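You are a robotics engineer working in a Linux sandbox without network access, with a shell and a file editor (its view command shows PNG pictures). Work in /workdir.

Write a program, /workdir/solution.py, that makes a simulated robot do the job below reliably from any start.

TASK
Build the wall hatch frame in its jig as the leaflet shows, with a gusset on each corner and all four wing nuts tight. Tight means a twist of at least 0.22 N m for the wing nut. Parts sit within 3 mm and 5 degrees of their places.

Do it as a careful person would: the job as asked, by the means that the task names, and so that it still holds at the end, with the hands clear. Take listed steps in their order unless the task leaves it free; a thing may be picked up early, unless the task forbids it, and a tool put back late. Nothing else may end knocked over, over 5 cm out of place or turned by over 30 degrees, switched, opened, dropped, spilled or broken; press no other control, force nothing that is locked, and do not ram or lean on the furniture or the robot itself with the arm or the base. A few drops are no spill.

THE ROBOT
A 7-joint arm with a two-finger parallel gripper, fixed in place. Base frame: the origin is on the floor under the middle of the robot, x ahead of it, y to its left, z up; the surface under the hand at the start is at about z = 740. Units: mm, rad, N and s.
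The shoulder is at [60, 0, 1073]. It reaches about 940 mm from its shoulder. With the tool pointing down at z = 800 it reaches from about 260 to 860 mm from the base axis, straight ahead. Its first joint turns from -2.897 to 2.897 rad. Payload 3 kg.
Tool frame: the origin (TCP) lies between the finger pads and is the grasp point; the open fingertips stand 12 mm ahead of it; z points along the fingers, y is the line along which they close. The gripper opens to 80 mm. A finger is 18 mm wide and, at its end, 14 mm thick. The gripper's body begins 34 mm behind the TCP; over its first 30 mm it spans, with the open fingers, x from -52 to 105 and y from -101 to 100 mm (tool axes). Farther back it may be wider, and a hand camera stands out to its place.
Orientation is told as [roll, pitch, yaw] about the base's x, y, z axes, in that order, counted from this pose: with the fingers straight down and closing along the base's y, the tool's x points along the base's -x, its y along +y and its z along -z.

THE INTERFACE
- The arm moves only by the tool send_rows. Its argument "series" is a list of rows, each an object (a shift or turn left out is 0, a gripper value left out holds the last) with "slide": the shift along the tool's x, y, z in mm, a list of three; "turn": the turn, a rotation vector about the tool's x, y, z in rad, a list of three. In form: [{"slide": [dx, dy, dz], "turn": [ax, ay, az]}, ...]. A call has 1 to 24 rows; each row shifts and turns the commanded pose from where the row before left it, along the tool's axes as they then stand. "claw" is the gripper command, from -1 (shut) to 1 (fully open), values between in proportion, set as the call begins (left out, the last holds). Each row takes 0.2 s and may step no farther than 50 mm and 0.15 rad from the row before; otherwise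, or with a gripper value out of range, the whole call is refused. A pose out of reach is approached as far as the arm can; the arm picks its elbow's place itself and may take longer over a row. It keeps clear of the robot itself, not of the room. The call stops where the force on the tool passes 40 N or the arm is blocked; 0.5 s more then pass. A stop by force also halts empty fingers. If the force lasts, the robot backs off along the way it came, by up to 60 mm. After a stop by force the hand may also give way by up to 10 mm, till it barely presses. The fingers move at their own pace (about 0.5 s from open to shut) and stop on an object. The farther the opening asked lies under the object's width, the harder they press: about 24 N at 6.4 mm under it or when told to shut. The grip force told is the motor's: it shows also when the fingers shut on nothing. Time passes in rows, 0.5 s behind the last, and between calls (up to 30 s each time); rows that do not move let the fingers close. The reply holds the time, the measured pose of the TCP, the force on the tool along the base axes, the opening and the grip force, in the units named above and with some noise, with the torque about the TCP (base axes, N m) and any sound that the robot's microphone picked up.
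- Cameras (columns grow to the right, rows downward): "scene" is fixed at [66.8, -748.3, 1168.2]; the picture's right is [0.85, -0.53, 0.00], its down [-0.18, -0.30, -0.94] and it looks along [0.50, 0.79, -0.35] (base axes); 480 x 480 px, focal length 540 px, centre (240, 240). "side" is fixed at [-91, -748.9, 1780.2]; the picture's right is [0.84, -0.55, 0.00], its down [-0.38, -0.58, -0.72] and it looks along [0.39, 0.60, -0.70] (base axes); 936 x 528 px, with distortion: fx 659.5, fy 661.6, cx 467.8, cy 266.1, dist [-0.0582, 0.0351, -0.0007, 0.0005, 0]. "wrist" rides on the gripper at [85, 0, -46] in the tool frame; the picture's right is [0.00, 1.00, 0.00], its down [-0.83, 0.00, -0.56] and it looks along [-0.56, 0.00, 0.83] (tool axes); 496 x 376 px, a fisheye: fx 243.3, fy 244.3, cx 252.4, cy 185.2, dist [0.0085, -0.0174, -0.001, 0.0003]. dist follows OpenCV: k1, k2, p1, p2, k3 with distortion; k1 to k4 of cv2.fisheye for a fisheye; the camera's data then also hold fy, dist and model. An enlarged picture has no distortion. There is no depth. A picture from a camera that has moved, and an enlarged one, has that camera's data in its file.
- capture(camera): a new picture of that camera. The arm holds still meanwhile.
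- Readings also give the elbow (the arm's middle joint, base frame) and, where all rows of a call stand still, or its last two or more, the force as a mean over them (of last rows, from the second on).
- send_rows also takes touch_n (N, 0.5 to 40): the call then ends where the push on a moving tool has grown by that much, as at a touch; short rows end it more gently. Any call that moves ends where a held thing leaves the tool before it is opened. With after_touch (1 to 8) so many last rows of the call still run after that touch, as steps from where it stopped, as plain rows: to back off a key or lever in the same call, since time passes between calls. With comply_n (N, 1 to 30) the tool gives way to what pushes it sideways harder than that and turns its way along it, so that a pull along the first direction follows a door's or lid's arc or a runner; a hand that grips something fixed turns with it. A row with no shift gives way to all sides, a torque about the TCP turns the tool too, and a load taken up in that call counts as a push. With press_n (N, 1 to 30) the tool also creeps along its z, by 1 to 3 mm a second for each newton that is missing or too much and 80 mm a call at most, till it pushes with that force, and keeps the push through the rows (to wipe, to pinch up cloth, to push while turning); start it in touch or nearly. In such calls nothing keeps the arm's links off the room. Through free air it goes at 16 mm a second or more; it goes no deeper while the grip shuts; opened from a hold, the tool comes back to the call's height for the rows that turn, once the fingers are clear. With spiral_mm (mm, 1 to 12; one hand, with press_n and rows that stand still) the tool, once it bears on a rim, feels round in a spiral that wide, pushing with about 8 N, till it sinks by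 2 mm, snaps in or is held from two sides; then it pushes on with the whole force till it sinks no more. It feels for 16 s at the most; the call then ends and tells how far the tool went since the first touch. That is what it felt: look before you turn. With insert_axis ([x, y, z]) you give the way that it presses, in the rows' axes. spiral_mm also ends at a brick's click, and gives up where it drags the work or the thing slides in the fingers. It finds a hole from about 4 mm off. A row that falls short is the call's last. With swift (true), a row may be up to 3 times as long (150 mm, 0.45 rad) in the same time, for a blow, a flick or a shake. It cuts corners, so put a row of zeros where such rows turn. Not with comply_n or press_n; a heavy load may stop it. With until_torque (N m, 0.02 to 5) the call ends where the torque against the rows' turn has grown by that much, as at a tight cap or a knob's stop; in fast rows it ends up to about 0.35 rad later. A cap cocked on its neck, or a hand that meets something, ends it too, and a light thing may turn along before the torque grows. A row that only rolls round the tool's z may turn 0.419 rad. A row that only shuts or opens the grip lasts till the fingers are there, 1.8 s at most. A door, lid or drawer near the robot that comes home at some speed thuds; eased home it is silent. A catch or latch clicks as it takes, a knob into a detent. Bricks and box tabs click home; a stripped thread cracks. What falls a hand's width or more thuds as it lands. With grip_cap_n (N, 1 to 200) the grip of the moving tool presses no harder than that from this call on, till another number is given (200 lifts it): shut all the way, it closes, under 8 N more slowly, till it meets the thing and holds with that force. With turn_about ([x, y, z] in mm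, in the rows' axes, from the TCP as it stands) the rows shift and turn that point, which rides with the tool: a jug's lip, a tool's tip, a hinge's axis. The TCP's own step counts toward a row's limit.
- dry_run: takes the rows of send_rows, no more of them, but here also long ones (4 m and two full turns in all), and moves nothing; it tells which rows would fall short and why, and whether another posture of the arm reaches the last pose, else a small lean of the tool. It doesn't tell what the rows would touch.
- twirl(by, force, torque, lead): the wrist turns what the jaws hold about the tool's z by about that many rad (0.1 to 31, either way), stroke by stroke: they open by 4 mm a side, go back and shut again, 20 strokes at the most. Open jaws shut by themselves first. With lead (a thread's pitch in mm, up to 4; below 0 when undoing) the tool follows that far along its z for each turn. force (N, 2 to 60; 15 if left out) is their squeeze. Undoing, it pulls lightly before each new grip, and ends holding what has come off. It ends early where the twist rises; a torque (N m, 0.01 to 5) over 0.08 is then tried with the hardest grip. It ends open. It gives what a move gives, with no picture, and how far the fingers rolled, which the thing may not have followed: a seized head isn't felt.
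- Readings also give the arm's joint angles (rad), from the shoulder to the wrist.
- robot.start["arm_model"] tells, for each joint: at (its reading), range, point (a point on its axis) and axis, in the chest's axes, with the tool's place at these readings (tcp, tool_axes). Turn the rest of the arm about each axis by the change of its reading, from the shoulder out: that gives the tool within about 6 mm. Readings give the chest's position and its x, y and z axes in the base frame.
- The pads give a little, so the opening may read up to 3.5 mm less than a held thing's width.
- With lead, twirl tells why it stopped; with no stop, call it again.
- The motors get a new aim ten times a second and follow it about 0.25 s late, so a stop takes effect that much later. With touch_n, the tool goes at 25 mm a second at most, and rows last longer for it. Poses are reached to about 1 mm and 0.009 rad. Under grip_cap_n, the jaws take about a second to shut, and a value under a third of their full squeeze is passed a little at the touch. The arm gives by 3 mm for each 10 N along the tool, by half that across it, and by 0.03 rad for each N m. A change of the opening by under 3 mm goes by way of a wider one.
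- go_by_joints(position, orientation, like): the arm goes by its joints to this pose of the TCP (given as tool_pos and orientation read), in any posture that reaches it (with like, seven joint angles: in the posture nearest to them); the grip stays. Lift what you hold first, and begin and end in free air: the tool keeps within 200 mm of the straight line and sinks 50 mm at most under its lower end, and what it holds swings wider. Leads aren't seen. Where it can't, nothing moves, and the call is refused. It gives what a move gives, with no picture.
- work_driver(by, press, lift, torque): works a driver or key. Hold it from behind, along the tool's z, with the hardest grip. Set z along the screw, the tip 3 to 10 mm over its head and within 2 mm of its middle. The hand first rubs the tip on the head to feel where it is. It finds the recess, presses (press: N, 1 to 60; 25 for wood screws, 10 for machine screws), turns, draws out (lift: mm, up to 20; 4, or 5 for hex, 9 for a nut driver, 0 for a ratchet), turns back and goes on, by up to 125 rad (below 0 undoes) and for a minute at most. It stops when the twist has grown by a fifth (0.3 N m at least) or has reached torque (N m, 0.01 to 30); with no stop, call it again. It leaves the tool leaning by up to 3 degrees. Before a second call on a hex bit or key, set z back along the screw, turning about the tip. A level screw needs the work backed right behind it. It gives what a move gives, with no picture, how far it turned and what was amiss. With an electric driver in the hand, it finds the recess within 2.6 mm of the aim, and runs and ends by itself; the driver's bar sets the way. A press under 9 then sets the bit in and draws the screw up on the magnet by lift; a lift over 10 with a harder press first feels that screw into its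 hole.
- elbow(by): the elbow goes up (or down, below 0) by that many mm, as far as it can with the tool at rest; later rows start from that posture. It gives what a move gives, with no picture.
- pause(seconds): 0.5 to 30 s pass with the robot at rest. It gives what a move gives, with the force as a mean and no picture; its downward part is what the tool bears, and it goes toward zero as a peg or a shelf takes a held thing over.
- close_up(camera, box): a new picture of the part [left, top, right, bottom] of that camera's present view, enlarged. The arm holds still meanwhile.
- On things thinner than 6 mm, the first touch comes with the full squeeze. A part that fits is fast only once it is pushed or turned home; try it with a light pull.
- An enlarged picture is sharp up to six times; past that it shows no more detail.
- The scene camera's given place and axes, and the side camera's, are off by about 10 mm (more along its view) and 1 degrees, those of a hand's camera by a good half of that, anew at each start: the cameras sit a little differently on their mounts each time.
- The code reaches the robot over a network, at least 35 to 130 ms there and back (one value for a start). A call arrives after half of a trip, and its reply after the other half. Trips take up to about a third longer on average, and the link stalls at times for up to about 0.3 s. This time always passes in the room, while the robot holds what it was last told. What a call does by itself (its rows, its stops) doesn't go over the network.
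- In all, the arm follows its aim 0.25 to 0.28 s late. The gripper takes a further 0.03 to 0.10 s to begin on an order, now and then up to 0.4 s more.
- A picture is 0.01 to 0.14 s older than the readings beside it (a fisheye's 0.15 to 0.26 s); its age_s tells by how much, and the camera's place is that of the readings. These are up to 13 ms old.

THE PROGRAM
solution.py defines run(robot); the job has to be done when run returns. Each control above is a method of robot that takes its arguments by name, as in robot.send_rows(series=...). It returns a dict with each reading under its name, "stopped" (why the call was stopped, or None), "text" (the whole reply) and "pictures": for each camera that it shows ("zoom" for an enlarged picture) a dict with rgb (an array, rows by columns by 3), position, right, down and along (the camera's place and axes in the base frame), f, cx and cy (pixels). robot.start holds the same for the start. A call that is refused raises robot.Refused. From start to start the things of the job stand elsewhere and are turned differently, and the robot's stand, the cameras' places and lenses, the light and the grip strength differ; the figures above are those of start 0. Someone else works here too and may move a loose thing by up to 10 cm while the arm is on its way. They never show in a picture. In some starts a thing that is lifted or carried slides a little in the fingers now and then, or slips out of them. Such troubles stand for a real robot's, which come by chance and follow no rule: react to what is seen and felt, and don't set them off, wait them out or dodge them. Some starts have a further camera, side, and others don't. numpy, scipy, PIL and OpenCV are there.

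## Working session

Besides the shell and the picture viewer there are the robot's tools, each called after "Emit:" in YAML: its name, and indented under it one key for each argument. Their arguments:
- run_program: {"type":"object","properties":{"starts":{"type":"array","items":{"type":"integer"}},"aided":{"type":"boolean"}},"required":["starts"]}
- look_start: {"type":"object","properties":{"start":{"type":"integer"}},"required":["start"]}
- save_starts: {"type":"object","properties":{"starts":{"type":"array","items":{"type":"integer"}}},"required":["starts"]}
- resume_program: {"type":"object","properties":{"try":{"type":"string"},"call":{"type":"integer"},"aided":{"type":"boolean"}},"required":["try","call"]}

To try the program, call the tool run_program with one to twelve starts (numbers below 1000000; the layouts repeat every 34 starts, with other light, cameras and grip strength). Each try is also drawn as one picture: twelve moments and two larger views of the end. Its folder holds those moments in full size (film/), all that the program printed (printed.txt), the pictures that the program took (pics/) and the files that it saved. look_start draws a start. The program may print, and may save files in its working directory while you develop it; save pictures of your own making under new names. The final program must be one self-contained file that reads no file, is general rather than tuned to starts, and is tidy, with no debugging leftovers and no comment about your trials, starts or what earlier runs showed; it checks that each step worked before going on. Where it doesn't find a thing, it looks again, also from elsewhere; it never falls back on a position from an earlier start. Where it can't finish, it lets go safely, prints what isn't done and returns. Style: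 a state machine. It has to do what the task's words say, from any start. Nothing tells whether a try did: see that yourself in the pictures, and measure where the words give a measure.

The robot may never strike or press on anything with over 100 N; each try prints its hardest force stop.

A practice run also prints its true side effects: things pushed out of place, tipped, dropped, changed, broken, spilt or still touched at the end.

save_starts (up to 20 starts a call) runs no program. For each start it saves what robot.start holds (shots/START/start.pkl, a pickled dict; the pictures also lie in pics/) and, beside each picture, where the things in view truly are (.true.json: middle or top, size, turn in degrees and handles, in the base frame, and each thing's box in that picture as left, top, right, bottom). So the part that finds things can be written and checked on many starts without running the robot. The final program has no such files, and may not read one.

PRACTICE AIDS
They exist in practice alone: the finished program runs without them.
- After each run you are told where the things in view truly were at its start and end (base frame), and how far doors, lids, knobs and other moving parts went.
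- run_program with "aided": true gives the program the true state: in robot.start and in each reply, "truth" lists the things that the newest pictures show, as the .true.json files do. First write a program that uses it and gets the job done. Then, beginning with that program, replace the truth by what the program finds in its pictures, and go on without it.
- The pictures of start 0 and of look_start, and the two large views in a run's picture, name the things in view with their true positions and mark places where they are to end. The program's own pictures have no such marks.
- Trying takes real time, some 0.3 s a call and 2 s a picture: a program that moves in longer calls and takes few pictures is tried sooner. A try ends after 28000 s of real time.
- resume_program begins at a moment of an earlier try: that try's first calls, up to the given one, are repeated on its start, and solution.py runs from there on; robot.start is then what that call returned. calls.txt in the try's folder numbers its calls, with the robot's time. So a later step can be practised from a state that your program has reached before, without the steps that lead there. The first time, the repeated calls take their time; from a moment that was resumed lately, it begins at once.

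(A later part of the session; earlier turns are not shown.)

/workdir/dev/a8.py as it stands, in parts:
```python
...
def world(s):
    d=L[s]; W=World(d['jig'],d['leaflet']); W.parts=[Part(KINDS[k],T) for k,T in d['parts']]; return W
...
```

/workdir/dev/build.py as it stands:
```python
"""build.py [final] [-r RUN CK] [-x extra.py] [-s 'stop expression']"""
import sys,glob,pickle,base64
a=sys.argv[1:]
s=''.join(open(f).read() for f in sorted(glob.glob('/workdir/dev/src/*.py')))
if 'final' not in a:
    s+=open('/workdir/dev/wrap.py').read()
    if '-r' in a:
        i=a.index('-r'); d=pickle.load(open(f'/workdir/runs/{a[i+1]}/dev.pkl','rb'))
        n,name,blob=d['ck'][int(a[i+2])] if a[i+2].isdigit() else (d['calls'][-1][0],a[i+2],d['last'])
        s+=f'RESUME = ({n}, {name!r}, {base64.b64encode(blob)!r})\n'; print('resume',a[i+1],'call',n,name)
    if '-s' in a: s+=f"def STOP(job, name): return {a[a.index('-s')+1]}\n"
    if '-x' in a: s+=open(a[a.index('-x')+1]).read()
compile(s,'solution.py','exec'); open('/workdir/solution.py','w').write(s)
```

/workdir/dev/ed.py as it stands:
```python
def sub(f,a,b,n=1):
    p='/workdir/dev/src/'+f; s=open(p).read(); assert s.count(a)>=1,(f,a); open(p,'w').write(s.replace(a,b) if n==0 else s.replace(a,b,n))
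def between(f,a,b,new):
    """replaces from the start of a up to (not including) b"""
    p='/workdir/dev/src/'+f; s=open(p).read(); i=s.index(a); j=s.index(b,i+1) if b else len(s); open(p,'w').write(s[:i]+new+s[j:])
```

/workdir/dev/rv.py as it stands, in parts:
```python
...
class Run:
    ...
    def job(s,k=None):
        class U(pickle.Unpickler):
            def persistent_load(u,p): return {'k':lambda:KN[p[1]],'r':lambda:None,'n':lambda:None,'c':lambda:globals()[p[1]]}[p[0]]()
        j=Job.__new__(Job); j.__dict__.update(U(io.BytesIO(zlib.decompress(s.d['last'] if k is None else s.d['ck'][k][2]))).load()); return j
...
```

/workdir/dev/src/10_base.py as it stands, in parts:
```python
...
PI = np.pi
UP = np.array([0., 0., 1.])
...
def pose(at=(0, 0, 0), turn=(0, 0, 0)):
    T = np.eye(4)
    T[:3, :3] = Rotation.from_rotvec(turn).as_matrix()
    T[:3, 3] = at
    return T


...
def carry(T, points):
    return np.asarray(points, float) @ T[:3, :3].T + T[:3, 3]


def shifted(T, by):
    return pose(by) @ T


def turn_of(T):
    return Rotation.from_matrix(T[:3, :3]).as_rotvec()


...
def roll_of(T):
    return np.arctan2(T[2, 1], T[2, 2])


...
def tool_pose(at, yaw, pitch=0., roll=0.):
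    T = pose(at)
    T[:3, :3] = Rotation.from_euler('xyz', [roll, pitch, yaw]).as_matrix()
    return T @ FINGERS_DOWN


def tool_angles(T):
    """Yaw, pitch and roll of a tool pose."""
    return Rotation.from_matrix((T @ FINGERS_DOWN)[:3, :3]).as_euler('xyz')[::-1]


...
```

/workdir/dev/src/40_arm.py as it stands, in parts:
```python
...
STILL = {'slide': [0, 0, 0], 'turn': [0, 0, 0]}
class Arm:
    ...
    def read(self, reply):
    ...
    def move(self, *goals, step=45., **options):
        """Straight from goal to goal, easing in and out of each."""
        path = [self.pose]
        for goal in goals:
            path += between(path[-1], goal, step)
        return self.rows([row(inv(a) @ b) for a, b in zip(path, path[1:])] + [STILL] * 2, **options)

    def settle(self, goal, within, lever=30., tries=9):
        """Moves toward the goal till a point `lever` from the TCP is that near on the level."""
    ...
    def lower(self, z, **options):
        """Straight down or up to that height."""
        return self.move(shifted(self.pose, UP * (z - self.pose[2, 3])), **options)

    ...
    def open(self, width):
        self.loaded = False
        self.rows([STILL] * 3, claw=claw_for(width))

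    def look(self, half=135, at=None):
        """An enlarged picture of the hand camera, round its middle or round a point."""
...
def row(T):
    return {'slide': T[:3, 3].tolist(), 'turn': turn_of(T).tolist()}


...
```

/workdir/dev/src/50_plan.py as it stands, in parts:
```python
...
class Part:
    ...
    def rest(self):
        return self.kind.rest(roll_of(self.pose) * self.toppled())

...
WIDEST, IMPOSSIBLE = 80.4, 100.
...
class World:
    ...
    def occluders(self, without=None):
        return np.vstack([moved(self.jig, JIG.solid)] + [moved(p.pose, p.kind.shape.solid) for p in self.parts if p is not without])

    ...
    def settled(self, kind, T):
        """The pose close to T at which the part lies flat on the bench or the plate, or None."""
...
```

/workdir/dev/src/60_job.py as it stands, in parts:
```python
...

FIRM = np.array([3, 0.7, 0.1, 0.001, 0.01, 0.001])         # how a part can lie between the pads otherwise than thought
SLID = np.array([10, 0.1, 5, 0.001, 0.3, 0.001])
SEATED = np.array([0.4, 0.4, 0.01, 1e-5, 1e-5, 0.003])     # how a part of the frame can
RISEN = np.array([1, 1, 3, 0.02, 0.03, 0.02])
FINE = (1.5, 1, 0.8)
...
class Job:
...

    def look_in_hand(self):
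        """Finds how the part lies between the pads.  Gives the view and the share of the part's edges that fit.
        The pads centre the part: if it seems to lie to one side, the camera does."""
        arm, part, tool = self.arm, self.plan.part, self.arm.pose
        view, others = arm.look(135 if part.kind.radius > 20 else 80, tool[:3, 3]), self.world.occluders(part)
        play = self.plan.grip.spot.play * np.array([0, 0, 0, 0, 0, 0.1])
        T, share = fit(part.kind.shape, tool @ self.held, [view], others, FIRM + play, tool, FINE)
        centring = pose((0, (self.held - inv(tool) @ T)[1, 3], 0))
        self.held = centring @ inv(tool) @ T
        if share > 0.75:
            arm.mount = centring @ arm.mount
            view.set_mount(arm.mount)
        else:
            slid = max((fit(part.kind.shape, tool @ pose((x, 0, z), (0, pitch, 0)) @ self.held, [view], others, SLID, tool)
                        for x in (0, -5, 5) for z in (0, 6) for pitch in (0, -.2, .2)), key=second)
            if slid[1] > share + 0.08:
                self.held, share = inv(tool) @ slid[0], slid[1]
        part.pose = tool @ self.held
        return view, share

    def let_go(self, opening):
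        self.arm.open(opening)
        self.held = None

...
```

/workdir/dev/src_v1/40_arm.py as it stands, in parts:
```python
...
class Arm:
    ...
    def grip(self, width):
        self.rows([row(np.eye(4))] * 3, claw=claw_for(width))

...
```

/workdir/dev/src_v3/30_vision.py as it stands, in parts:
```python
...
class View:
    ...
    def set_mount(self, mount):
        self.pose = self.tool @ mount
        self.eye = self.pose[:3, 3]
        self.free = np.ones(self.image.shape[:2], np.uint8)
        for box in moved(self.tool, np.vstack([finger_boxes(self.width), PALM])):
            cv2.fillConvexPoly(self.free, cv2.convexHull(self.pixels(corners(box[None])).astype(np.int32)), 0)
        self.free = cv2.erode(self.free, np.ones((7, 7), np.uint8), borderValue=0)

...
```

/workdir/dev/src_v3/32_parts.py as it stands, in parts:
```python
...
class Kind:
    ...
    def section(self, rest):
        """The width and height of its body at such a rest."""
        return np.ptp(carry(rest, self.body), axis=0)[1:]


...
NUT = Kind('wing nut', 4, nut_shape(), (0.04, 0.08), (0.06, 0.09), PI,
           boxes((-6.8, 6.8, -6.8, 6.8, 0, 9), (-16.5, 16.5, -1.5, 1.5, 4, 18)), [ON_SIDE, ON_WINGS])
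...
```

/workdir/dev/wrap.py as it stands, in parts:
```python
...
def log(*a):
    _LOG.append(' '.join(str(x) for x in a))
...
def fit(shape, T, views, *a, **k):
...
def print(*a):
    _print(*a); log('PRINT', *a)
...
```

```bash
cd /workdir/dev; cat rv.py a8b.py ed.py lg.sh; cat x2.py | head -60
```

```text
"""rv.py RUN n n ... : the views of these calls with the fits drawn"""
import pickle,glob,time,json,sys,io,zlib
exec(''.join(open(f).read() for f in sorted(glob.glob('/workdir/dev/src/*.py'))))
from PIL import Image
np.set_printoptions(suppress=True,linewidth=200,precision=3)
KN={k.name:k for k in (*KINDS,LEAFLET)}
class Run:
    def __init__(s,name):
        s.dir=f'/workdir/runs/{name}'; s.d=pickle.load(open(s.dir+'/dev.pkl','rb'))
        pics=sorted(glob.glob(s.dir+'/pics/*_zoom.png'),key=lambda f:int(f.split('/')[-1].split('_')[0]))[-len(s.d['views']):]
        s.views={v['n']:(v,p) for v,p in zip(s.d['views'],pics)}
    def view(s,n,mount=None):
        v,p=s.views[n]; V=View(dict(rgb=np.array(Image.open(p).convert('RGB')),f=v['f'],cx=v['c'][0],cy=v['c'][1]),v['tool'],v['width'],v['mount'] if mount is None else mount); V.n=n; return V
    def job(s,k=None):
        class U(pickle.Unpickler):
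            def persistent_load(u,p): return {'k':lambda:KN[p[1]],'r':lambda:None,'n':lambda:None,'c':lambda:globals()[p[1]]}[p[0]]()
        j=Job.__new__(Job); j.__dict__.update(U(io.BytesIO(zlib.decompress(s.d['last'] if k is None else s.d['ck'][k][2]))).load()); return j
    def job_at(s,n): return s.job(max(i for i,c in enumerate(s.d['ck']) if c[0]<n))
def draw(v,items,scale=1,gain=1.3,dim=True):
    im=cv2.resize(np.clip((v.image-12)[...,::-1]*gain,0,255).astype(np.uint8),None,fx=scale,fy=scale,interpolation=cv2.INTER_CUBIC)
    if dim: m=cv2.resize(v.free,None,fx=scale,fy=scale)==0; im[m]=im[m]*0.75
    for (sh,T),col in zip(items,itertools.cycle([(0,255,0),(255,0,255),(255,255,0)])):
        P=carry(T,sh.outline(carry(inv(T),v.eye))[0])
        for u in (v.pixels(P)+.5)*scale-.5:
            if abs(u).max()<5000: cv2.circle(im,tuple(np.round(u*8).astype(int)),8,col,-1,cv2.LINE_AA,3)
    cv2.putText(im,str(getattr(v,'n','')),(4,14),0,.5,(0,255,255),1)
    return im
def sheet(ims,cols=3,out='/workdir/dev/m.png'):
    ims=ims+[np.zeros_like(ims[0])]*(-len(ims)%min(cols,len(ims))); cols=min(cols,len(ims))
    cv2.imwrite(out,np.vstack([np.hstack(ims[i:i+cols]) for i in range(0,len(ims),cols)]))
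if __name__=='__main__':
    R=Run(sys.argv[1]); ns=[int(a) for a in sys.argv[2:]]
    sheet([draw(R.view(n),[(KN[k].shape,T) for m,k,T in R.d['fits'] if m==n and k in KN][-3:]) for n in ns],3 if len(ns)!=4 else 2)
from rv import *
L=pickle.load(open('layouts.pkl','rb'))
def desc(g):
    return f'w{g.width:.0f}'+(f'x{g.hold[0,3]:.0f}' if abs(g.hold[0,3])>15 else '')+''.join(f'{c}{v:.2f}'.replace('0.','.') for c,v in zip('LSR',g.manner[2:]) if abs(v)>.02)
def play(W):
    txt=''; at=W.jig@tool_pose((0,0,300),PI/2); ok=True
    for it in range(40):
        if not W.free_slots(): break
        p=next(filter(None,W.plans()),None)
        if p is None:
            kind=W.free_slots()[0].kind; part=W.loose(kind)[0]; l=inv(W.bench)@part.pose; slot=W.free_slots(kind)[0]; ok=False
            txt+=f" XXX{kind.name[:3]}({l[0,3]:.0f},{l[1,3]:.0f},{np.degrees(yaw_of(l)):.0f},r{norm(part.pose[:2,3]-[60,0]):.0f},{len(W.takes(part))})"
            part.pose=W.jig@slot.poses[0]; part.slot=slot; slot.part=part; continue
        part=p.part; l=inv(W.bench)@part.pose; g=inv(W.bench)@p.goal; tool=part.pose@p.grip.tool
        if p.slot is None: txt+=f' P{part.kind.name[:3]}({l[0,3]:.0f},{l[1,3]:.0f})>({g[0,3]:.0f},{g[1,3]:.0f}){p.cost:.1f}{desc(p.grip)}'
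        elif p.cost>6: txt+=f' {part.kind.name[:3]}{p.cost:.1f}{desc(p.grip)}'
        h=W.hover(tool); ob=W.obstacles(part)
        for tag,path in (('to',[at]+W.route(at,h,boxes(),None)[0]+[tool]),('from',[tool]+W.route(tool,shifted(p.goal@p.grip.hold,UP*20),moved(inv(p.grip.hold),part.kind.bulk),part)[0])):
            Ts=[T for a,b in zip(path,path[1:]) for T in between(a,b,20)]
            f=min(gap(forearm_boxes(T),ob) for T in Ts); hb=min(gap(moved(T,HAND_BODY),ob) for T in Ts); st=max(map(strain,Ts))
            if f<18 or hb<1:
                k=int(np.argmin([min(gap(moved(T,HAND_BODY),ob),gap(forearm_boxes(T),ob)-17) for T in Ts])); T=Ts[k]; o=int(np.argmin([gap(moved(T,HAND_BODY),b[None]) for b in ob])); B=inv(W.bench); print('  ',tag,part.kind.name,f'{f:.0f} {hb:.0f}',desc(p.grip),round(p.cost,1),'at',carry(B,T[:3,3]).round(),k,len(Ts),'obst',o,carry(B,ob[o,3]).round(),'path',[carry(B,U[:3,3]).round().tolist() for U in path])
        at=shifted(p.goal@p.grip.hold,UP*60); part.pose=p.goal; part.in_reach=True
        if p.slot: part.slot=p.slot; p.slot.part=part
    return ok,txt
def world(s):
    d=L[s]; W=World(d['jig'],d['leaflet']); W.parts=[Part(KINDS[k],T) for k,T in d['parts']]; return W
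if __name__=='__main__':
    for s in ([int(a) for a in sys.argv[1:]] or L):
        t=time.time(); play(world(s)); print(s,f'[{time.time()-t:.0f}s]',flush=True)
def sub(f,a,b,n=1):
    p='/workdir/dev/src/'+f; s=open(p).read(); assert s.count(a)>=1,(f,a); open(p,'w').write(s.replace(a,b) if n==0 else s.replace(a,b,n))
def between(f,a,b,new):
    """replaces from the start of a up to (not including) b"""
    p='/workdir/dev/src/'+f; s=open(p).read(); i=s.index(a); j=s.index(b,i+1) if b else len(s); open(p,'w').write(s[:i]+new+s[j:])
#!/bin/bash
# compact log of the newest (or named) run
d=${1:-$(ls /workdir/runs | tail -1)}
sed -E 's/ q3 [-0-9.]+//; s/ t[0-9]+ / /; s/ n=[0-9]+//; s/  +/ /g; s/share //' /workdir/runs/$d/log.txt
def TEST(job):
    r = job.arm.robot
    r.capture(camera='wrist'); r.pause(seconds=0.5)
    for cam in ('scene','side'):
        try: r.capture(camera=cam)
        except Exception as e: print(e)
    job.arm.rows([STILL]*3)
    job.arm.lower(job.arm.pose[2,3]+20, step=4, touch_n=5)
    r.capture(camera='wrist')
    job.arm.open(80)
    r.capture(camera='wrist')
```

```bash
cd /workdir; ls runs | tail -40; sed -n '/^1[3-9]: /,$p' runs/026_start16/log.txt | head -70 | cut -c1-220
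```

```text
019_start1
020_start1
021_start1
022_start0
022_start1
022_start2
022_start3
022_start4
022_start5
022_start6
022_start7
023_start6
024_start6
025_start1
025_start2
025_start3
025_start5
025_start6
025_start7
025_start8
025_start9
026_start0
026_start10
026_start12
026_start13
026_start14
026_start15
026_start16
026_start4
026_start6
027_start6
028_start6
029_start17
029_start18
029_start19
029_start20
029_start21
029_start22
029_start23
029_start24
13: search @72 
  73  claw=1 n=15 t164 [-97.5 -118.7 295.6] o[-.004 .438 2.006] F[-.1 -.1 .3] M[-.01 -.01 -.02] w79.8 q3 -0.24  
  75  claw=1 n=7 t167 [-240.6 -160.4 291.7] o[.003 .269 2.308] F[.3 .2 .1] M[.00 -.02 -.03] w79.8 q3 -0.07  
  77  claw=1 n=8 t169 [-195.7 .3 252.8] o[-.002 -.112 2.074] F[.5 .0 -.3] M[-.04 .02 .00] w79.8 q3 -0.25  
  79  claw=1 n=7 t171 [-61.4 18.7 270.0] o[.002 .014 1.843] F[-.2 -.0 .1] M[.01 -.02 .01] w79.8 q3 -0.34  
  81  claw=1 n=7 t173 [101.8 28.3 274.9] o[-.002 .052 1.550] F[-.2 -.2 -.2] M[-.01 .03 .01] w79.8 q3 -0.47  
  83  claw=1 n=7 t175 [265.6 18.0 267.1] o[-.002 -.002 1.259] F[.3 -.4 .0] M[.00 .00 -.01] w79.8 q3 -0.59  
  85  claw=1 n=8 t178 [303.4 -120.4 296.8] o[.003 .420 1.077] F[-.3 -.1 -.1] M[-.01 -.01 -.01] w79.8 q3 -0.66  
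  87  claw=1 n=8 t180 [106.2 -94.0 293.5] o[-.001 .511 1.533] F[.1 .3 -.1] M[.03 .00 -.03] w79.8 q3 -0.41  
  89  n=9 t212 [-62.8 19.2 269.6] o[.004 .018 1.842] F[.2 .0 -.1] M[-.03 .03 -.01] w79.8 q3 -0.36  
  91  n=7 t215 [102.9 26.8 274.8] o[-.000 .051 1.554] F[.1 -.4 -.1] M[-.01 -.01 .03] w79.8 q3 -0.48  
  93  n=9 t217 [-97.1 -117.2 296.1] o[-.009 .436 2.000] F[-.3 .3 .2] M[.01 -.01 -.01] w79.8 q3 -0.23  
   stray rail [-2 -0 11] y-3.13 p0.00 r-1.61 m0.67 flat v90
   cpu 82
14: choose @94 
15: approach @94 rail [-2.0 18.7 11.3] -> [-2.1 28.2 -.0] TIP grip [.0 -20.3 43.2] w0 [.00] open 80 cost 1.0
  95  claw=1.0 n=15 t229 [-2.1 -25.3 87.7] o[-.037 .005 -3.133] F[.2 -.1 -.6] M[-.02 -.03 -.02] w79.8 q3 -0.22  
   fit rail view 96 share 0.74 moved [-.18 -.00 .10] [.000 .001 .000] at [-1.81 18.61 11.29] -3.134
16: tip_up @96 
  97  touch_n=4 n=8 t232 [-1.9 -24.7 38.0] o[-.002 -.009 -3.131] F[-.0 .1 .3] M[.00 .04 .01] w79.8 q3 -0.15  
  98  touch_n=2.5 n=8 t234 [-2.4 -23.8 31.1] o[-.003 -.007 -3.131] F[-.4 -.2 .5] M[.02 -.02 -.02] w79.8 q3 -0.14 row 6: TOUCH 
  99  n=15 t237 [-1.3 -.8 20.4] o[.002 .000 -3.131] F[.2 -.0 .4] M[-.02 .00 -.01] w79.8 q3 -0.14  
  100  n=8 t239 [-1.7 -.5 79.4] o[.002 .000 -3.131] F[.2 .1 .0] M[.02 .00 .00] w79.8 q3 -0.18  
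17: search @100 
  101  claw=1 n=15 t243 [-96.7 -118.0 297.0] o[-.003 .443 2.000] F[-.4 .3 .1] M[-.02 .00 .01] w79.8 q3 -0.24  
  103  claw=1 n=7 t245 [-240.2 -161.1 292.3] o[.003 .266 2.309] F[-.3 .2 .3] M[.00 .02 .00] w79.8 q3 -0.07  
  105  claw=1 n=8 t247 [-198.3 -.5 252.2] o[-.004 -.110 2.074] F[.2 .5 .0] M[.02 .00 .02] w79.8 q3 -0.26  
  107  claw=1 n=7 t250 [-60.3 19.6 269.3] o[.002 .012 1.845] F[.0 .0 -.1] M[.03 .01 -.02] w79.8 q3 -0.36  
  109  claw=1 n=7 t252 [101.3 27.9 274.7] o[.005 .054 1.548] F[.1 -.3 .2] M[.01 .00 -.02] w79.8 q3 -0.48  
  111  claw=1 n=7 t254 [265.9 19.9 267.8] o[-.005 -.002 1.262] F[-.1 -.3 .1] M[.03 .01 .01] w79.8 q3 -0.60  
  113  claw=1 n=8 t256 [303.4 -120.7 296.5] o[.002 .420 1.073] F[-.3 .4 .2] M[-.01 .01 -.04] w79.8 q3 -0.67  
  115  claw=1 n=8 t259 [105.1 -94.9 295.5] o[-.002 .513 1.533] F[-.3 .3 .3] M[.00 -.02 -.01] w79.8 q3 -0.41  
  117  n=9 t291 [-59.0 19.6 268.3] o[.003 .007 1.847] F[.1 .2 -.1] M[-.01 .02 .02] w79.8 q3 -0.40  
  119  n=7 t293 [100.4 28.0 274.1] o[.005 .060 1.547] F[-.2 -.2 -.1] M[-.05 .02 -.01] w79.8 q3 -0.52  
  121  n=9 t296 [-96.8 -118.9 297.3] o[-.007 .440 2.000] F[-.2 .2 .1] M[-.02 .00 -.02] w79.8 q3 -0.26  
   stray rail [-1 7 10] y3.14 p-0.00 r-1.61 m0.68 flat v118
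   cpu 86
18: choose @122 
19: approach @122 rail [-1.4 25.8 10.3] -> [-1.4 35.3 -.0] TIP grip [.0 -20.3 43.2] w0 [.00] open 80 cost 1.0
  123  claw=1.0 n=15 t308 [-.2 -18.7 87.8] o[-.035 .000 3.133] F[-.2 .3 -.3] M[-.06 .00 .00] w79.8 q3 -0.23  
   fit rail view 124 share 0.74 moved [.59 -.01 .31] [.000 -.001 -.000] at [-1.99 25.50 10.26] 3.138
20: tip_up @124 
  125  touch_n=4 n=9 t311 [-3.1 -17.6 37.8] o[.002 .000 3.134] F[.2 -.0 .1] M[.00 -.04 .01] w79.8 q3 -0.17  
  126  n=3 t312 [-1.9 -17.6 37.9] o[.002 .000 -3.139] F[-.2 -.3 .0] M[-.02 .00 -.03] w79.8 q3 -0.17  
  127  touch_n=2.5 n=8 t314 [-2.0 -17.1 31.4] o[.000 .000 -3.139] F[.2 1.1 .2] M[.00 -.02 .00] w79.8 q3 -0.16 row 6: TOUCH 
  128  n=15 t318 [-2.4 6.4 20.4] o[-.002 .000 3.135] F[-.2 -.1 -.1] M[.01 .01 .00] w79.8 q3 -0.15  
  129  n=8 t320 [-1.3 5.9 80.0] o[-.002 .000 3.135] F[.2 .4 .3] M[.01 .00 .02] w79.8 q3 -0.18  
21: search @129 
  130  claw=1 n=15 t324 [-96.0 -119.3 296.0] o[.002 .440 2.004] F[-.1 .0 .2] M[-.02 .00 .01] w79.8 q3 -0.26  
  132  claw=1 n=7 t326 [-240.8 -160.0 291.9] o[.000 .264 2.313] F[.2 .5 .1] M[-.01 -.01 .05] w79.8 q3 -0.08  
  134  claw=1 n=8 t328 [-197.2 -.1 251.7] o[-.000 -.107 2.076] F[.4 .1 -.0] M[.00 .00 .02] w79.8 q3 -0.27  
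  136  claw=1 n=7 t330 [-60.4 17.2 270.5] o[-.002 .009 1.842] F[.1 -.2 -.2] M[-.02 .01 -.03] w79.8 q3 -0.36  
  138  claw=1 n=7 t332 [101.7 28.8 274.2] o[.002 .059 1.553] F[.1 -.3 .1] M[.00 .02 .01] w79.8 q3 -0.49  
  140  claw=1 n=7 t334 [266.0 17.3 267.6] o[-.000 -.005 1.257] F[.1 -.1 -.0] M[-.01 .01 -.01] w79.8 q3 -0.61  
  142  claw=1 n=8 t337 [303.6 -119.4 296.3] o[-.000 .420 1.070] F[-.4 -.1 -.2] M[-.02 -.01 -.02] w79.8 q3 -0.68  
  144  claw=1 n=8 t339 [106.6 -95.2 294.4] o[-.002 .514 1.534] F[-.1 -.1 -.1] M[.01 .04 -.01] w79.8 q3 -0.42  
  146  n=9 t372 [-60.5 17.0 271.0] o[-.000 .009 1.840] F[.2 .3 .3] M[.01 .04 .01] w79.8 q3 -0.25  
  148  n=7 t374 [100.5 29.9 274.9] o[.002 .056 1.557] F[-.1 -.2 .0] M[-.02 .01 -.02] w79.8 q3 -0.38  
  150  n=9 t376 [-95.3 -120.2 296.0] o[.003 .436 2.000] F[-.2 .2 .3] M[-.02 .02 .02] w79.8 q3 -0.13  
   stray rail [-2 14 11] y-0.01 p-0.00 r1.62 m0.65 flat v147
   cpu 76
22: choose @151 
23: approach @151 rail [-1.6 33.5 11.9] -> [-1.5 43.0 -.0] TIP grip [-.0 20.3 43.2] w0 [.00] open 80 cost 1.0
  152  claw=1.0 n=15 t389 [-2.0 -9.7 88.1] o[-.042 .004 3.135] F[.0 -.1 -.0] M[.03 .01 -.01] w79.8 q3 -0.13  
   fit rail view 153 share 0.64 moved [.56 .01 .16] [.000 .003 -.000] at [-1.03 33.31 11.87] -0.009
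24: tip_up @153 
  154  touch_n=4 n=9 t392 [-1.3 -10.7 37.9] o[-.002 .000 3.133] F[.1 -.2 -.1] M[.00 .00 -.01] w79.8 q3 -0.09  
  155  n=3 t393 [-1.6 -9.6 36.9] o[-.002 .000 3.133] F[.2 -.2 .1] M[.03 .01 -.01] w79.8 q3 -0.08  
  156  touch_n=2.5 n=8 t395 [-1.3 -9.1 31.3] o[-.002 .000 3.133] F[.1 -.3 .2] M[.03 -.05 .02] w79.8 q3 -0.08 row 6: TOUCH 
  157  n=15 t399 [-1.2 13.4 19.9] o[-.002 .000 3.133] F[.2 -.1 .1] M[.00 -.01 .00] w79.8 q3 -0.07  
```

```bash
cd /workdir/dev; cp -r src src_v4; python3 - <<'E'
from ed import *
between('60_job.py','FIRM = np','SEATED = ','')
sub('60_job.py',"SEATED = np.array([0.4, 0.4, 0.01, 1e-5, 1e-5, 0.003])     # how a part of the frame can","SEATED = np.array([0.4, 0.4, 0.01, 1e-5, 1e-5, 0.003])     # how far a part of the frame can lie otherwise than thought")
between('60_job.py','    def look_in_hand','    def let_go','''    def look_in_hand(self):
        """Finds how the part lies between the pads.  Gives the view and the share of the part's edges that fit.
        One picture tells little of depth, but a part is taken off centre at a known height, and on the way it
        mostly sinks.  The pads centre it: if it seems to lie to one side, the camera does."""
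        arm, part, tool = self.arm, self.plan.part, self.arm.pose
        view, others = arm.look(135 if part.kind.radius > 20 else 80, tool[:3, 3]), self.world.occluders(part)
        along, deep = (min(2, (part.kind.radius / 40) ** 2), 2.5) if arm.loaded else (3, 0.1)
        firm = np.array([along, 0.7, deep, 0.001, 0.01, 0.001 + 0.1 * self.plan.grip.spot.play])
        T, share = fit(part.kind.shape, tool @ self.held, [view], others, firm, tool, FINE)
        centring = pose((0, (self.held - inv(tool) @ T)[1, 3], 0))
        self.held = centring @ inv(tool) @ T
        if share > 0.75:
            arm.mount = centring @ arm.mount
            view.set_mount(arm.mount)
        else:
            slid = max((fit(part.kind.shape, tool @ pose((k * along, 0, k * deep), (0, pitch, 0)) @ self.held, [view], others,
                            firm * (2, 0.15, 2, 1, 30, 1), tool) for k in (0, -2, 2) for pitch in (0, -.2, .2)), key=second)
            if slid[1] > share + 0.08:
                self.held, share = inv(tool) @ slid[0], slid[1]
        part.pose = tool @ self.held
        return view, share

''')
E
cat > f1.py <<'E'
from rv import *
import re
for name in sys.argv[1:]:
    R=Run(name); ck=R.d['ck']; log=open(R.dir+'/log.txt').read()
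    old={int(m[4]):(m[1],m[2],m[3]) for m in re.finditer(r'hand ([\d.]+) moved \[(.*?)\] \[(.*?)\] view (\d+)',log)}
    for k,(n,st,_) in enumerate(ck):
        if st in('aim','set_down') and n+1 in old:
            j=R.job(k); v=R.view(n+1); j.arm.look=lambda *a,**k:v
            b=j.held.copy(); _,s=j.look_in_hand(); mid=j.plan.part.kind.inside.mean(0); d=carry(j.held,mid)-carry(b,mid); t=turn_of(j.held@inv(b))
            o=np.array([float(x) for x in old[n+1][1].split()])
            if j.plan.part.kind is NUT or abs(d-o).max()>.4: print(name[-2:],st,j.plan.part.kind.name,'old',old[n+1][:2],'new %.2f'%s,d.round(2),t[1].round(2))
E
export OMP_NUM_THREADS=1 OPENBLAS_NUM_THREADS=1; python3 f1.py 029_start17 029_start18 029_start20 029_start23 029_start24
cat > x4.py <<'E'
def TEST(job):
    arm, way, part = job.arm, job.plan.grip, job.plan.part
    T = job.world.settled(part.kind, part.pose)
    over = shifted(T @ way.tool, 8 * UP)
    arm.move(over, step=10, touch_n=4); arm.settle(over, 0.7)
    arm.lower(over[2, 3] - 9, step=2, touch_n=2.5)
    N = 5
    arm.rows([STILL] * 6, press_n=N)
    arm.look(135, arm.pose[:3, 3])
    arc = [T @ t for t in way.arc]
    rows = [row(inv(a) @ b) for a, b in zip(arc, arc[1:])]
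    rows = [dict(slide=[v / 2 for v in r['slide']], turn=[0, 0, 0]) for r in rows for _ in (0, 1)]
    for i in range(0, 22, 5):
        arm.rows(rows[i:i + 5] + [STILL] * 2, press_n=N)
        arm.look(135, arm.pose[:3, 3])
    arm.move(T @ way.clear_of_it)
    arm.move(shifted(arm.pose, 60 * UP), step=15)
    arm.look(170, arm.pose[:3, 3])
E
python3 build.py -r 026_start16 16 -x x4.py
```

```text
17 aim end stud old ('0.73', '-.08 -.00 -.00') new 0.78 [ 1.64 -0.   -0.86] 0.0
17 aim inner stud old ('0.76', '-.43 -.00 -.00') new 0.79 [-0.   0.  -0.4] -0.0
17 aim wing nut old ('0.62', '.14 .00 .00') new 0.62 [-0.    0.    0.15] 0.0
17 aim wing nut old ('0.81', '-.44 .00 .00') new 0.79 [-0.    0.   -0.18] 0.0
17 aim wing nut old ('0.85', '.11 -.00 .00') new 0.85 [-0.   -0.    0.08] 0.0
17 set_down wing nut old ('0.67', '.23 .00 -.00') new 0.67 [0.   0.   0.17] 0.0
17 aim wing nut old ('0.81', '-.17 .00 .00') new 0.79 [-0.    0.   -0.09] -0.0
18 aim block old ('0.88', '-.69 -.00 -.00') new 0.88 [-0.27 -0.   -0.13] -0.0
18 aim block old ('0.87', '-1.16 .00 .00') new 0.97 [-0.09  0.   -0.94] 0.03
18 aim wing nut old ('0.77', '-.22 .00 .00') new 0.76 [-0.   0.  -0.1] 0.0
18 aim wing nut old ('0.83', '-.06 -.00 .00') new 0.83 [-0.   -0.   -0.01] 0.0
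18 aim wing nut old ('0.81', '-6.83 -.01 4.41') new 0.71 [-0.  -0.   0.1] 0.0
18 aim wing nut old ('0.81', '.06 -.00 -.00') new 0.81 [ 0. -0.  0.] -0.0
18 aim wing nut old ('0.81', '.11 -.00 -.00') new 0.80 [ 0.   -0.    0.03] -0.0
18 aim wing nut old ('0.81', '.05 -.00 -.00') new 0.80 [ 0.   -0.   -0.01] -0.0
18 aim wing nut old ('0.81', '.11 .00 -.00') new 0.81 [0.   0.   0.05] -0.0
18 aim wing nut old ('0.54', '.54 .00 .00') new 0.53 [0.   0.   0.38] -0.0
18 set_down wing nut old ('0.78', '.54 -.03 .00') new 0.79 [-0.   -0.03  0.37] -0.0
18 aim wing nut old ('0.77', '.16 -.00 .00') new 0.78 [-0.   -0.    0.16] 0.0
18 set_down wing nut old ('0.77', '.46 .01 .00') new 0.78 [-0.    0.01  0.33] 0.0
18 aim wing nut old ('0.83', '.51 .00 .00') new 0.84 [-0.    0.    0.33] 0.0
20 set_down block old ('0.76', '-2.58 .00 -.00') new 0.87 [-1.47 -0.01 -1.55] 0.01
20 aim block old ('0.92', '-.21 .00 -.00') new 0.94 [ 0.08  0.   -0.41] 0.0
20 set_down block old ('0.74', '-3.85 -.01 -.41') new 0.87 [-4.16 -0.01 -1.68] 0.04
20 aim wing nut old ('0.87', '.06 .00 .00') new 0.87 [0.   0.   0.05] -0.0
20 aim wing nut old ('0.84', '-.15 .00 .00') new 0.84 [-0.    0.   -0.11] -0.0
20 aim wing nut old ('0.91', '.17 .00 .00') new 0.91 [-0.    0.    0.14] -0.0
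20 set_down wing nut old ('0.80', '-.01 .09 -.00') new 0.82 [ 0.    0.08 -0.02] -0.0
20 aim wing nut old ('0.87', '.09 -.00 .00') new 0.87 [-0.   -0.    0.08] -0.0
23 aim wing nut old ('0.77', '.04 -.00 .00') new 0.76 [-0.   -0.    0.05] 0.0
23 aim wing nut old ('0.80', '-.17 -.00 .00') new 0.80 [-0.   -0.   -0.07] 0.0
23 aim wing nut old ('0.78', '.03 .00 .00') new 0.78 [-0.    0.    0.03] 0.0
23 set_down wing nut old ('0.45', '-1.24 -.05 -.00') new 0.43 [-0.01 -0.04 -0.87] 0.0
23 aim wing nut old ('0.80', '-.66 .00 .00') new 0.78 [-0.    0.   -0.09] 0.0
24 aim wing nut old ('0.82', '-.03 -.00 .00') new 0.81 [-0.   -0.    0.07] 0.0
24 aim wing nut old ('0.81', '-.03 -.00 .00') new 0.80 [-0. -0.  0.] 0.0
24 aim wing nut old ('0.52', '-.14 -.00 .00') new 0.54 [-0.  -0.   0.5] 0.0
24 aim wing nut old ('0.71', '.05 -.00 .00') new 0.71 [-0.   -0.    0.04] 0.0
resume 026_start16 call 96 tip_up
```

```bash
cd /workdir/dev; python3 - <<'E'
from ed import *
sub('60_job.py',"SEATED = np.array([0.4, 0.4, 0.01, 1e-5, 1e-5, 0.003])     # how far a part of the frame can lie otherwise than thought","""FIRM = np.array([3, 0.7, 0.1, 0.001, 0.01, 0.001])         # how a part can lie between the pads otherwise than thought
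SLID = np.array([10, 0.1, 5, 0.001, 0.3, 0.001])
SEATED = np.array([0.4, 0.4, 0.01, 1e-5, 1e-5, 0.003])     # how a part of the frame can""")
between('60_job.py','    def look_in_hand','    def let_go','''    def look_in_hand(self):
        """Finds how the part lies between the pads.  Gives the view and the share of the part's edges that fit.
        The pads centre the part: if it seems to lie to one side, the camera does."""
        arm, part, tool = self.arm, self.plan.part, self.arm.pose
        view, others = arm.look(135 if part.kind.radius > 20 else 80, tool[:3, 3]), self.world.occluders(part)
        firm, loose = FIRM + self.plan.grip.spot.play * np.array([0, 0, 0, 0, 0, 0.1]), SLID.copy()
        if part.kind is NUT:                 # too small to show its distance; it is taken at a known height and sinks later
            firm[[0, 2]] = loose[[0, 2]] = (0.2, 3) if arm.loaded else (4, 0.1)
        T, share = fit(part.kind.shape, tool @ self.held, [view], others, firm, tool, FINE)
        centring = pose((0, (self.held - inv(tool) @ T)[1, 3], 0))
        self.held = centring @ inv(tool) @ T
        if share > 0.75:
            arm.mount = centring @ arm.mount
            view.set_mount(arm.mount)
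        else:
            slid = max((fit(part.kind.shape, tool @ pose(loose[:3] * (x, 0, z), (0, pitch, 0)) @ self.held, [view], others, loose, tool)
                        for x in (0, -.5, .5) for z in (0, 1.2) for pitch in (0, -.2, .2)), key=second)
            if slid[1] > share + 0.08:
                self.held, share = inv(tool) @ slid[0], slid[1]
        part.pose = tool @ self.held
        return view, share

''')
E
python3 build.py -r 026_start16 16 -x x4.py
```

```text
resume 026_start16 call 96 tip_up
```

Emit:
resume_program:
  try: "026_start16"
  call: 96

```text
start 16: the program ran to its end; ended at 249 s after 17 calls; force stops 0; side effects: none; picture: runs/030_start16/film.png
truly, at the start (base frame, mm): notched rail middle [572.0, 306.0, 768.0], turned -1.0 degrees; drilled end stud middle [631.0, 393.0, 759.0], turned 0.0 degrees; grooved inner stud middle [735.0, -217.0, 759.0], turned -173.0 degrees; notched rail middle [576.0, 346.0, 768.0], turned -1.0 degrees; drilled end stud middle [663.0, 466.0, 759.0], turned -15.0 degrees; grooved inner stud middle [677.0, -105.0, 759.0], turned -148.0 degrees; short blocking piece middle [496.0, -151.0, 753.0], turned 83.0 degrees; short blocking piece middle [394.0, -282.0, 753.0], turned 130.0 degrees; short blocking piece middle [794.0, -298.0, 753.0], turned -162.0 degrees; short blocking piece middle [524.0, -277.0, 753.0], turned 179.0 degrees; short blocking piece middle [688.0, -287.0, 753.0], turned 11.0 degrees; corner gusset middle [391.0, 241.0, 746.0], turned 166.0 degrees; corner gusset middle [417.0, 150.0, 746.0], turned -34.0 degrees; corner gusset middle [431.0, 63.0, 746.0], turned 100.0 degrees; corner gusset middle [398.0, -93.0, 746.0], turned 162.0 degrees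; wing nut middle [455.0, 408.0, 749.0], turned 151.0 degrees
truly, at the end (base frame, mm): notched rail middle [575.0, 96.0, 761.0], turned 92.0 degrees; drilled end stud middle [631.0, 393.0, 759.0], turned 0.0 degrees; grooved inner stud middle [735.0, -217.0, 759.0], turned -173.0 degrees; notched rail middle [575.0, 349.0, 768.0], turned 0.0 degrees; drilled end stud middle [663.0, 466.0, 759.0], turned -15.0 degrees; grooved inner stud middle [677.0, -105.0, 759.0], turned -148.0 degrees; short blocking piece middle [496.0, -151.0, 753.0], turned 83.0 degrees; short blocking piece middle [394.0, -282.0, 753.0], turned 130.0 degrees; short blocking piece middle [794.0, -298.0, 753.0], turned -162.0 degrees; short blocking piece middle [524.0, -277.0, 753.0], turned 179.0 degrees; short blocking piece middle [688.0, -287.0, 753.0], turned 11.0 degrees; corner gusset middle [391.0, 241.0, 746.0], turned 166.0 degrees; corner gusset middle [417.0, 150.0, 746.0], turned -34.0 degrees; corner gusset middle [431.0, 63.0, 746.0], turned 100.0 degrees; corner gusset middle [398.0, -93.0, 746.0], turned 162.0 degrees; wing nut middle [455.0, 408.0, 749.0], turned 151.0 degrees
calls 113 real 24
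```

```bash
cd /workdir/dev; ./lg.sh | cut -c1-170; cat > sh.py <<'E'
import sys,glob,cv2,numpy as np,os
d=sorted(glob.glob('/workdir/runs/*'))[-1] if len(sys.argv)<3 else '/workdir/runs/'+sys.argv[2]; n=int(sys.argv[1])
p=sorted(glob.glob(d+'/pics/*_zoom.png'),key=lambda f:int(f.split('/')[-1].split('_')[0]))[-n:]
ims=[cv2.resize(cv2.imread(f),(400,400),interpolation=cv2.INTER_AREA) for f in p]; c=min(4,n)
ims+=[ims[0]*0]*(-len(ims)%c); cv2.imwrite('/workdir/dev/m.png',np.vstack([np.hstack(ims[i:i+c]) for i in range(0,len(ims),c)]))
E
python3 sh.py 7
```

```text
 97 touch_n=4 [-1.9 -24.6 38.0] o[-.004 -.009 -3.133] F[.1 -.1 -.1] M[-.01 -.01 -.01] w80.0 
 98 touch_n=2.5 [-2.4 -24.4 31.1] o[-.004 -.009 -3.133] F[.2 .3 .4] M[.05 .00 -.01] w80.0 row 6: TOUCH 
 99 press_n=5 [-2.5 -23.6 31.0] o[-.005 -.005 -3.134] F[-.8 -1.1 4.8] M[-.02 -.16 -.04] w79.7 
 101 press_n=5 [-2.6 -17.9 30.5] o[-.005 -.005 -3.132] F[.3 -.1 4.4] M[-.03 -.16 -.01] w79.9 
 103 press_n=5 [-2.7 -13.1 25.6] o[.004 -.005 -3.132] F[.7 .1 .9] M[-.02 -.03 -.02] w79.9 
 105 press_n=5 [-3.3 -7.9 12.4] o[.000 -.005 -3.134] F[-1.1 -.1 5.1] M[-.04 .23 -.03] w79.6 
 107 press_n=5 [-3.1 -4.7 12.3] o[.000 -.005 -3.133] F[-.9 .8 4.9] M[-.07 -.18 .02] w79.6 
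 109 press_n=5 [-3.1 -4.5 12.2] o[.000 -.005 -3.133] F[-3.6 -.3 6.4] M[-.05 -.09 .03] w79.8 
 111 [-.6 -1.3 18.7] o[.004 -.005 -3.133] F[.1 .2 .2] M[-.03 -.04 -.03] w80.1 
 112 [-2.1 -.9 78.6] o[.004 -.005 -3.133] F[.0 -.2 .1] M[.00 .02 .02] w80.1 
```

View /workdir/dev/m.png

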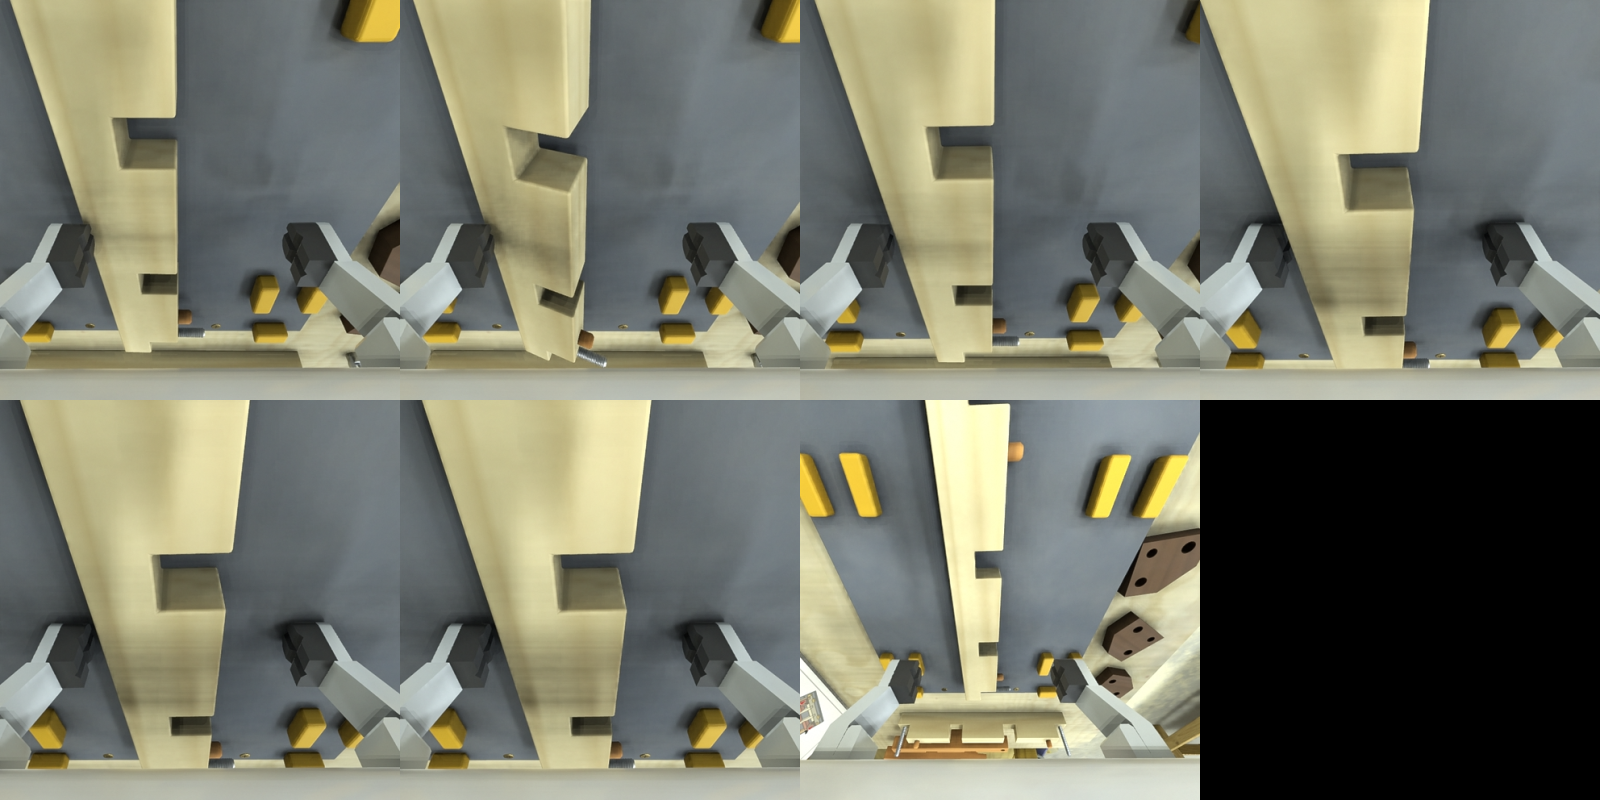

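```bash
cd /workdir/dev; cat > x4.py <<'E'
def TIP(job, inside, N, n, split=99, end=1.3):
    arm, part = job.arm, job.plan.part
    T = job.world.settled(part.kind, part.pose); kind = part.kind; roll = roll_of(T)
    side = kind.rest(np.round(roll / (PI / 2)) * PI / 2); width, height = kind.section(side)
    F = T @ inv(side)
    flip = PI * (abs(tool_angles(inv(F) @ arm.pose)[0]) > 1.5)
    arc = [F @ tool_pose((0, -width / 2 + inside * np.cos(a) - height * np.sin(a) + WIDEST / 2, height * np.cos(a) + inside * np.sin(a) + 12), flip) for a in np.linspace(0, end, n + 1)]
    over = shifted(arc[0], 8 * UP)
    arm.move(over, step=10, touch_n=4); arm.settle(over, 0.7)
    arm.lower(over[2, 3] - 9, step=2, touch_n=2.5)
    arm.rows([STILL] * 6, press_n=N)
    arm.look(135, arm.pose[:3, 3])
    rows = [row(inv(a) @ b) for a, b in zip(arc, arc[1:])]
    for i in range(0, n, split):
        arm.rows(rows[i:i + split] + [STILL] * 2, press_n=N)
        arm.look(135, arm.pose[:3, 3])
    arm.move(shifted(arm.pose, F[:3, :3] @ (0, -8, 3)))
    arm.move(shifted(arm.pose, 60 * UP), step=15)
    arm.look(170, arm.pose[:3, 3])
def TEST(job):
    TIP(job, 6, 5, 16, 4)
E
python3 build.py -r 026_start16 16 -x x4.py
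```

```text
resume 026_start16 call 96 tip_up
```

Emit:
resume_program:
  try: "026_start16"
  call: 96

```text
start 16: the program ran to its end; ended at 248 s after 16 calls; force stops 0; side effects: none; picture: runs/031_start16/film.png
truly, at the start (base frame, mm): notched rail middle [572.0, 306.0, 768.0], turned -1.0 degrees; drilled end stud middle [631.0, 393.0, 759.0], turned 0.0 degrees; grooved inner stud middle [735.0, -217.0, 759.0], turned -173.0 degrees; notched rail middle [576.0, 346.0, 768.0], turned -1.0 degrees; drilled end stud middle [663.0, 466.0, 759.0], turned -15.0 degrees; grooved inner stud middle [677.0, -105.0, 759.0], turned -148.0 degrees; short blocking piece middle [496.0, -151.0, 753.0], turned 83.0 degrees; short blocking piece middle [394.0, -282.0, 753.0], turned 130.0 degrees; short blocking piece middle [794.0, -298.0, 753.0], turned -162.0 degrees; short blocking piece middle [524.0, -277.0, 753.0], turned 179.0 degrees; short blocking piece middle [688.0, -287.0, 753.0], turned 11.0 degrees; corner gusset middle [391.0, 241.0, 746.0], turned 166.0 degrees; corner gusset middle [417.0, 150.0, 746.0], turned -34.0 degrees; corner gusset middle [431.0, 63.0, 746.0], turned 100.0 degrees; corner gusset middle [398.0, -93.0, 746.0], turned 162.0 degrees; wing nut middle [455.0, 408.0, 749.0], turned 151.0 degrees
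truly, at the end (base frame, mm): notched rail middle [576.0, 97.0, 761.0], turned 90.0 degrees; drilled end stud middle [631.0, 393.0, 759.0], turned 0.0 degrees; grooved inner stud middle [735.0, -217.0, 759.0], turned -173.0 degrees; notched rail middle [575.0, 349.0, 768.0], turned 0.0 degrees; drilled end stud middle [663.0, 466.0, 759.0], turned -15.0 degrees; grooved inner stud middle [677.0, -105.0, 759.0], turned -148.0 degrees; short blocking piece middle [496.0, -151.0, 753.0], turned 83.0 degrees; short blocking piece middle [394.0, -282.0, 753.0], turned 130.0 degrees; short blocking piece middle [794.0, -298.0, 753.0], turned -162.0 degrees; short blocking piece middle [524.0, -277.0, 753.0], turned 179.0 degrees; short blocking piece middle [688.0, -287.0, 753.0], turned 11.0 degrees; corner gusset middle [391.0, 241.0, 746.0], turned 166.0 degrees; corner gusset middle [417.0, 150.0, 746.0], turned -34.0 degrees; corner gusset middle [431.0, 63.0, 746.0], turned 100.0 degrees; corner gusset middle [398.0, -93.0, 746.0], turned 162.0 degrees; wing nut middle [455.0, 408.0, 749.0], turned 151.0 degrees
calls 112 real 21
```

```bash
cd /workdir/dev; ./lg.sh | cut -c1-170; python3 sh.py 6
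```

```text
 97 touch_n=4 [-2.2 -27.1 39.2] o[-.003 -.007 -3.132] F[-.3 -.0 -.1] M[-.01 .01 .01] w80.0 
 98 [-1.4 -27.8 38.9] o[.002 .000 -3.132] F[.1 .1 .0] M[.05 .01 -.01] w80.0 
 99 touch_n=2.5 [-1.0 -27.8 31.3] o[.002 .000 -3.132] F[-.5 .2 .9] M[.00 -.03 .01] w80.0 row 6: TOUCH 
 100 press_n=5 [-1.1 -27.3 31.0] o[-.005 .000 -3.132] F[-1.7 -.8 5.0] M[-.02 -.16 -.04] w79.6 
 102 press_n=5 [-1.4 -20.6 31.2] o[-.005 .000 -3.132] F[-.5 -.2 4.7] M[.01 -.17 .00] w80.1 
 104 press_n=5 [-1.1 -14.1 29.1] o[-.005 .000 -3.134] F[1.3 -.4 4.0] M[-.01 -.16 -.03] w80.0 
 106 press_n=5 [-1.8 -9.4 20.4] o[.004 .000 -3.133] F[.0 -.2 -.1] M[.02 -.02 -.04] w79.9 
 108 press_n=5 [-1.5 -4.3 12.3] o[.000 .000 -3.132] F[-1.3 -.4 6.2] M[-.01 .18 -.04] w79.6 
 110 [-1.3 2.4 13.4] o[.002 .000 -3.132] F[-.0 .2 .1] M[.02 .01 -.03] w79.6 
 111 [-1.7 2.7 74.1] o[.002 .000 -3.132] F[-.1 -.1 .2] M[-.02 .00 .00] w79.6 
```

View /workdir/dev/m.png

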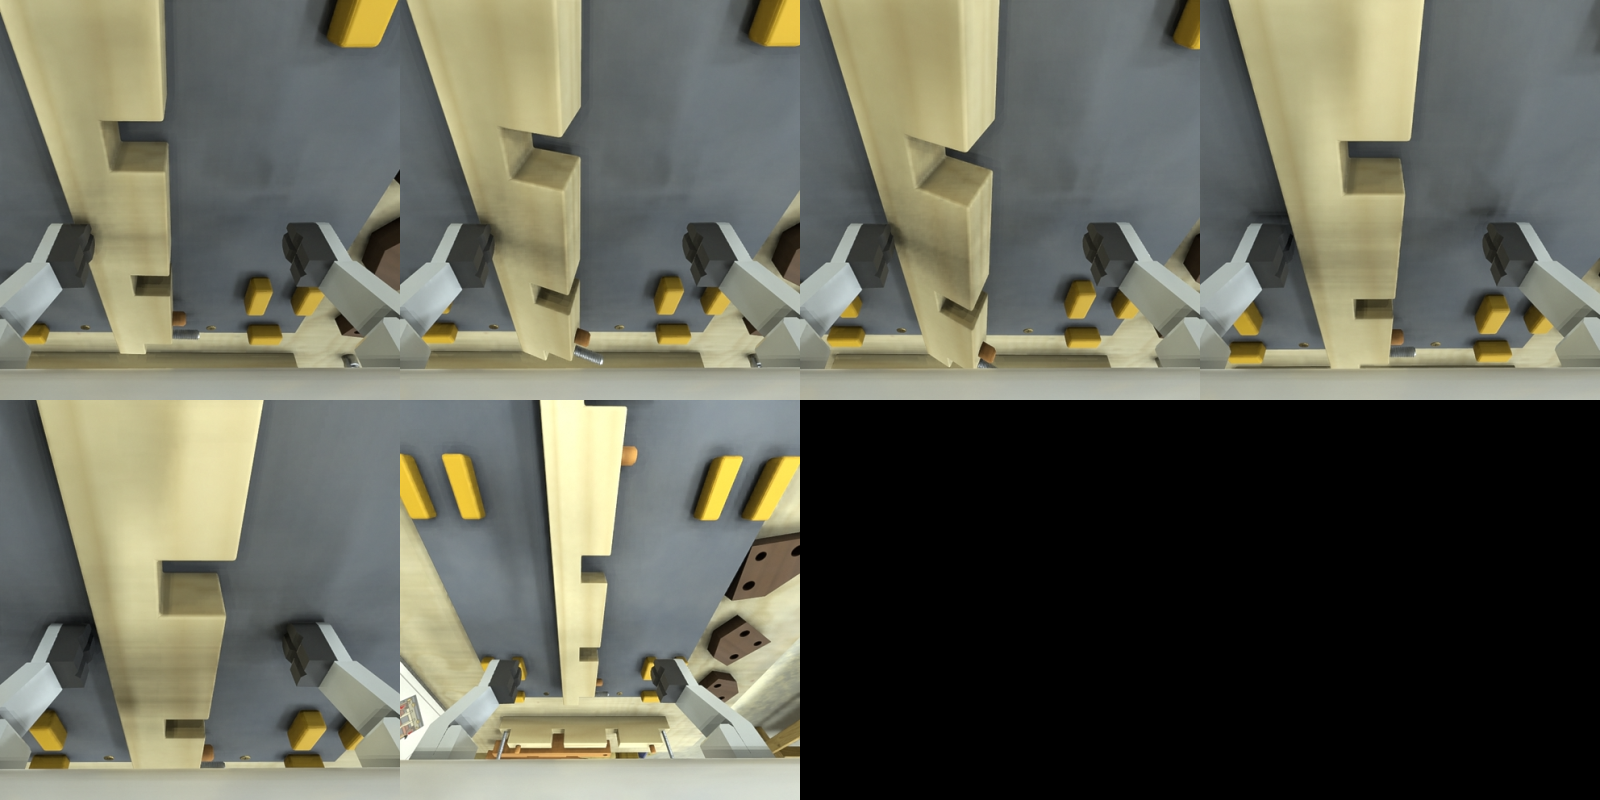

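```bash
cd /workdir/dev; sed -i 's/    TIP(job, 6, 5, 16, 4)/    TIP(job, 7, 9, 18, 99, 1.05)/' x4.py; python3 build.py -r 026_start16 16 -x x4.py
```

```text
resume 026_start16 call 96 tip_up
```

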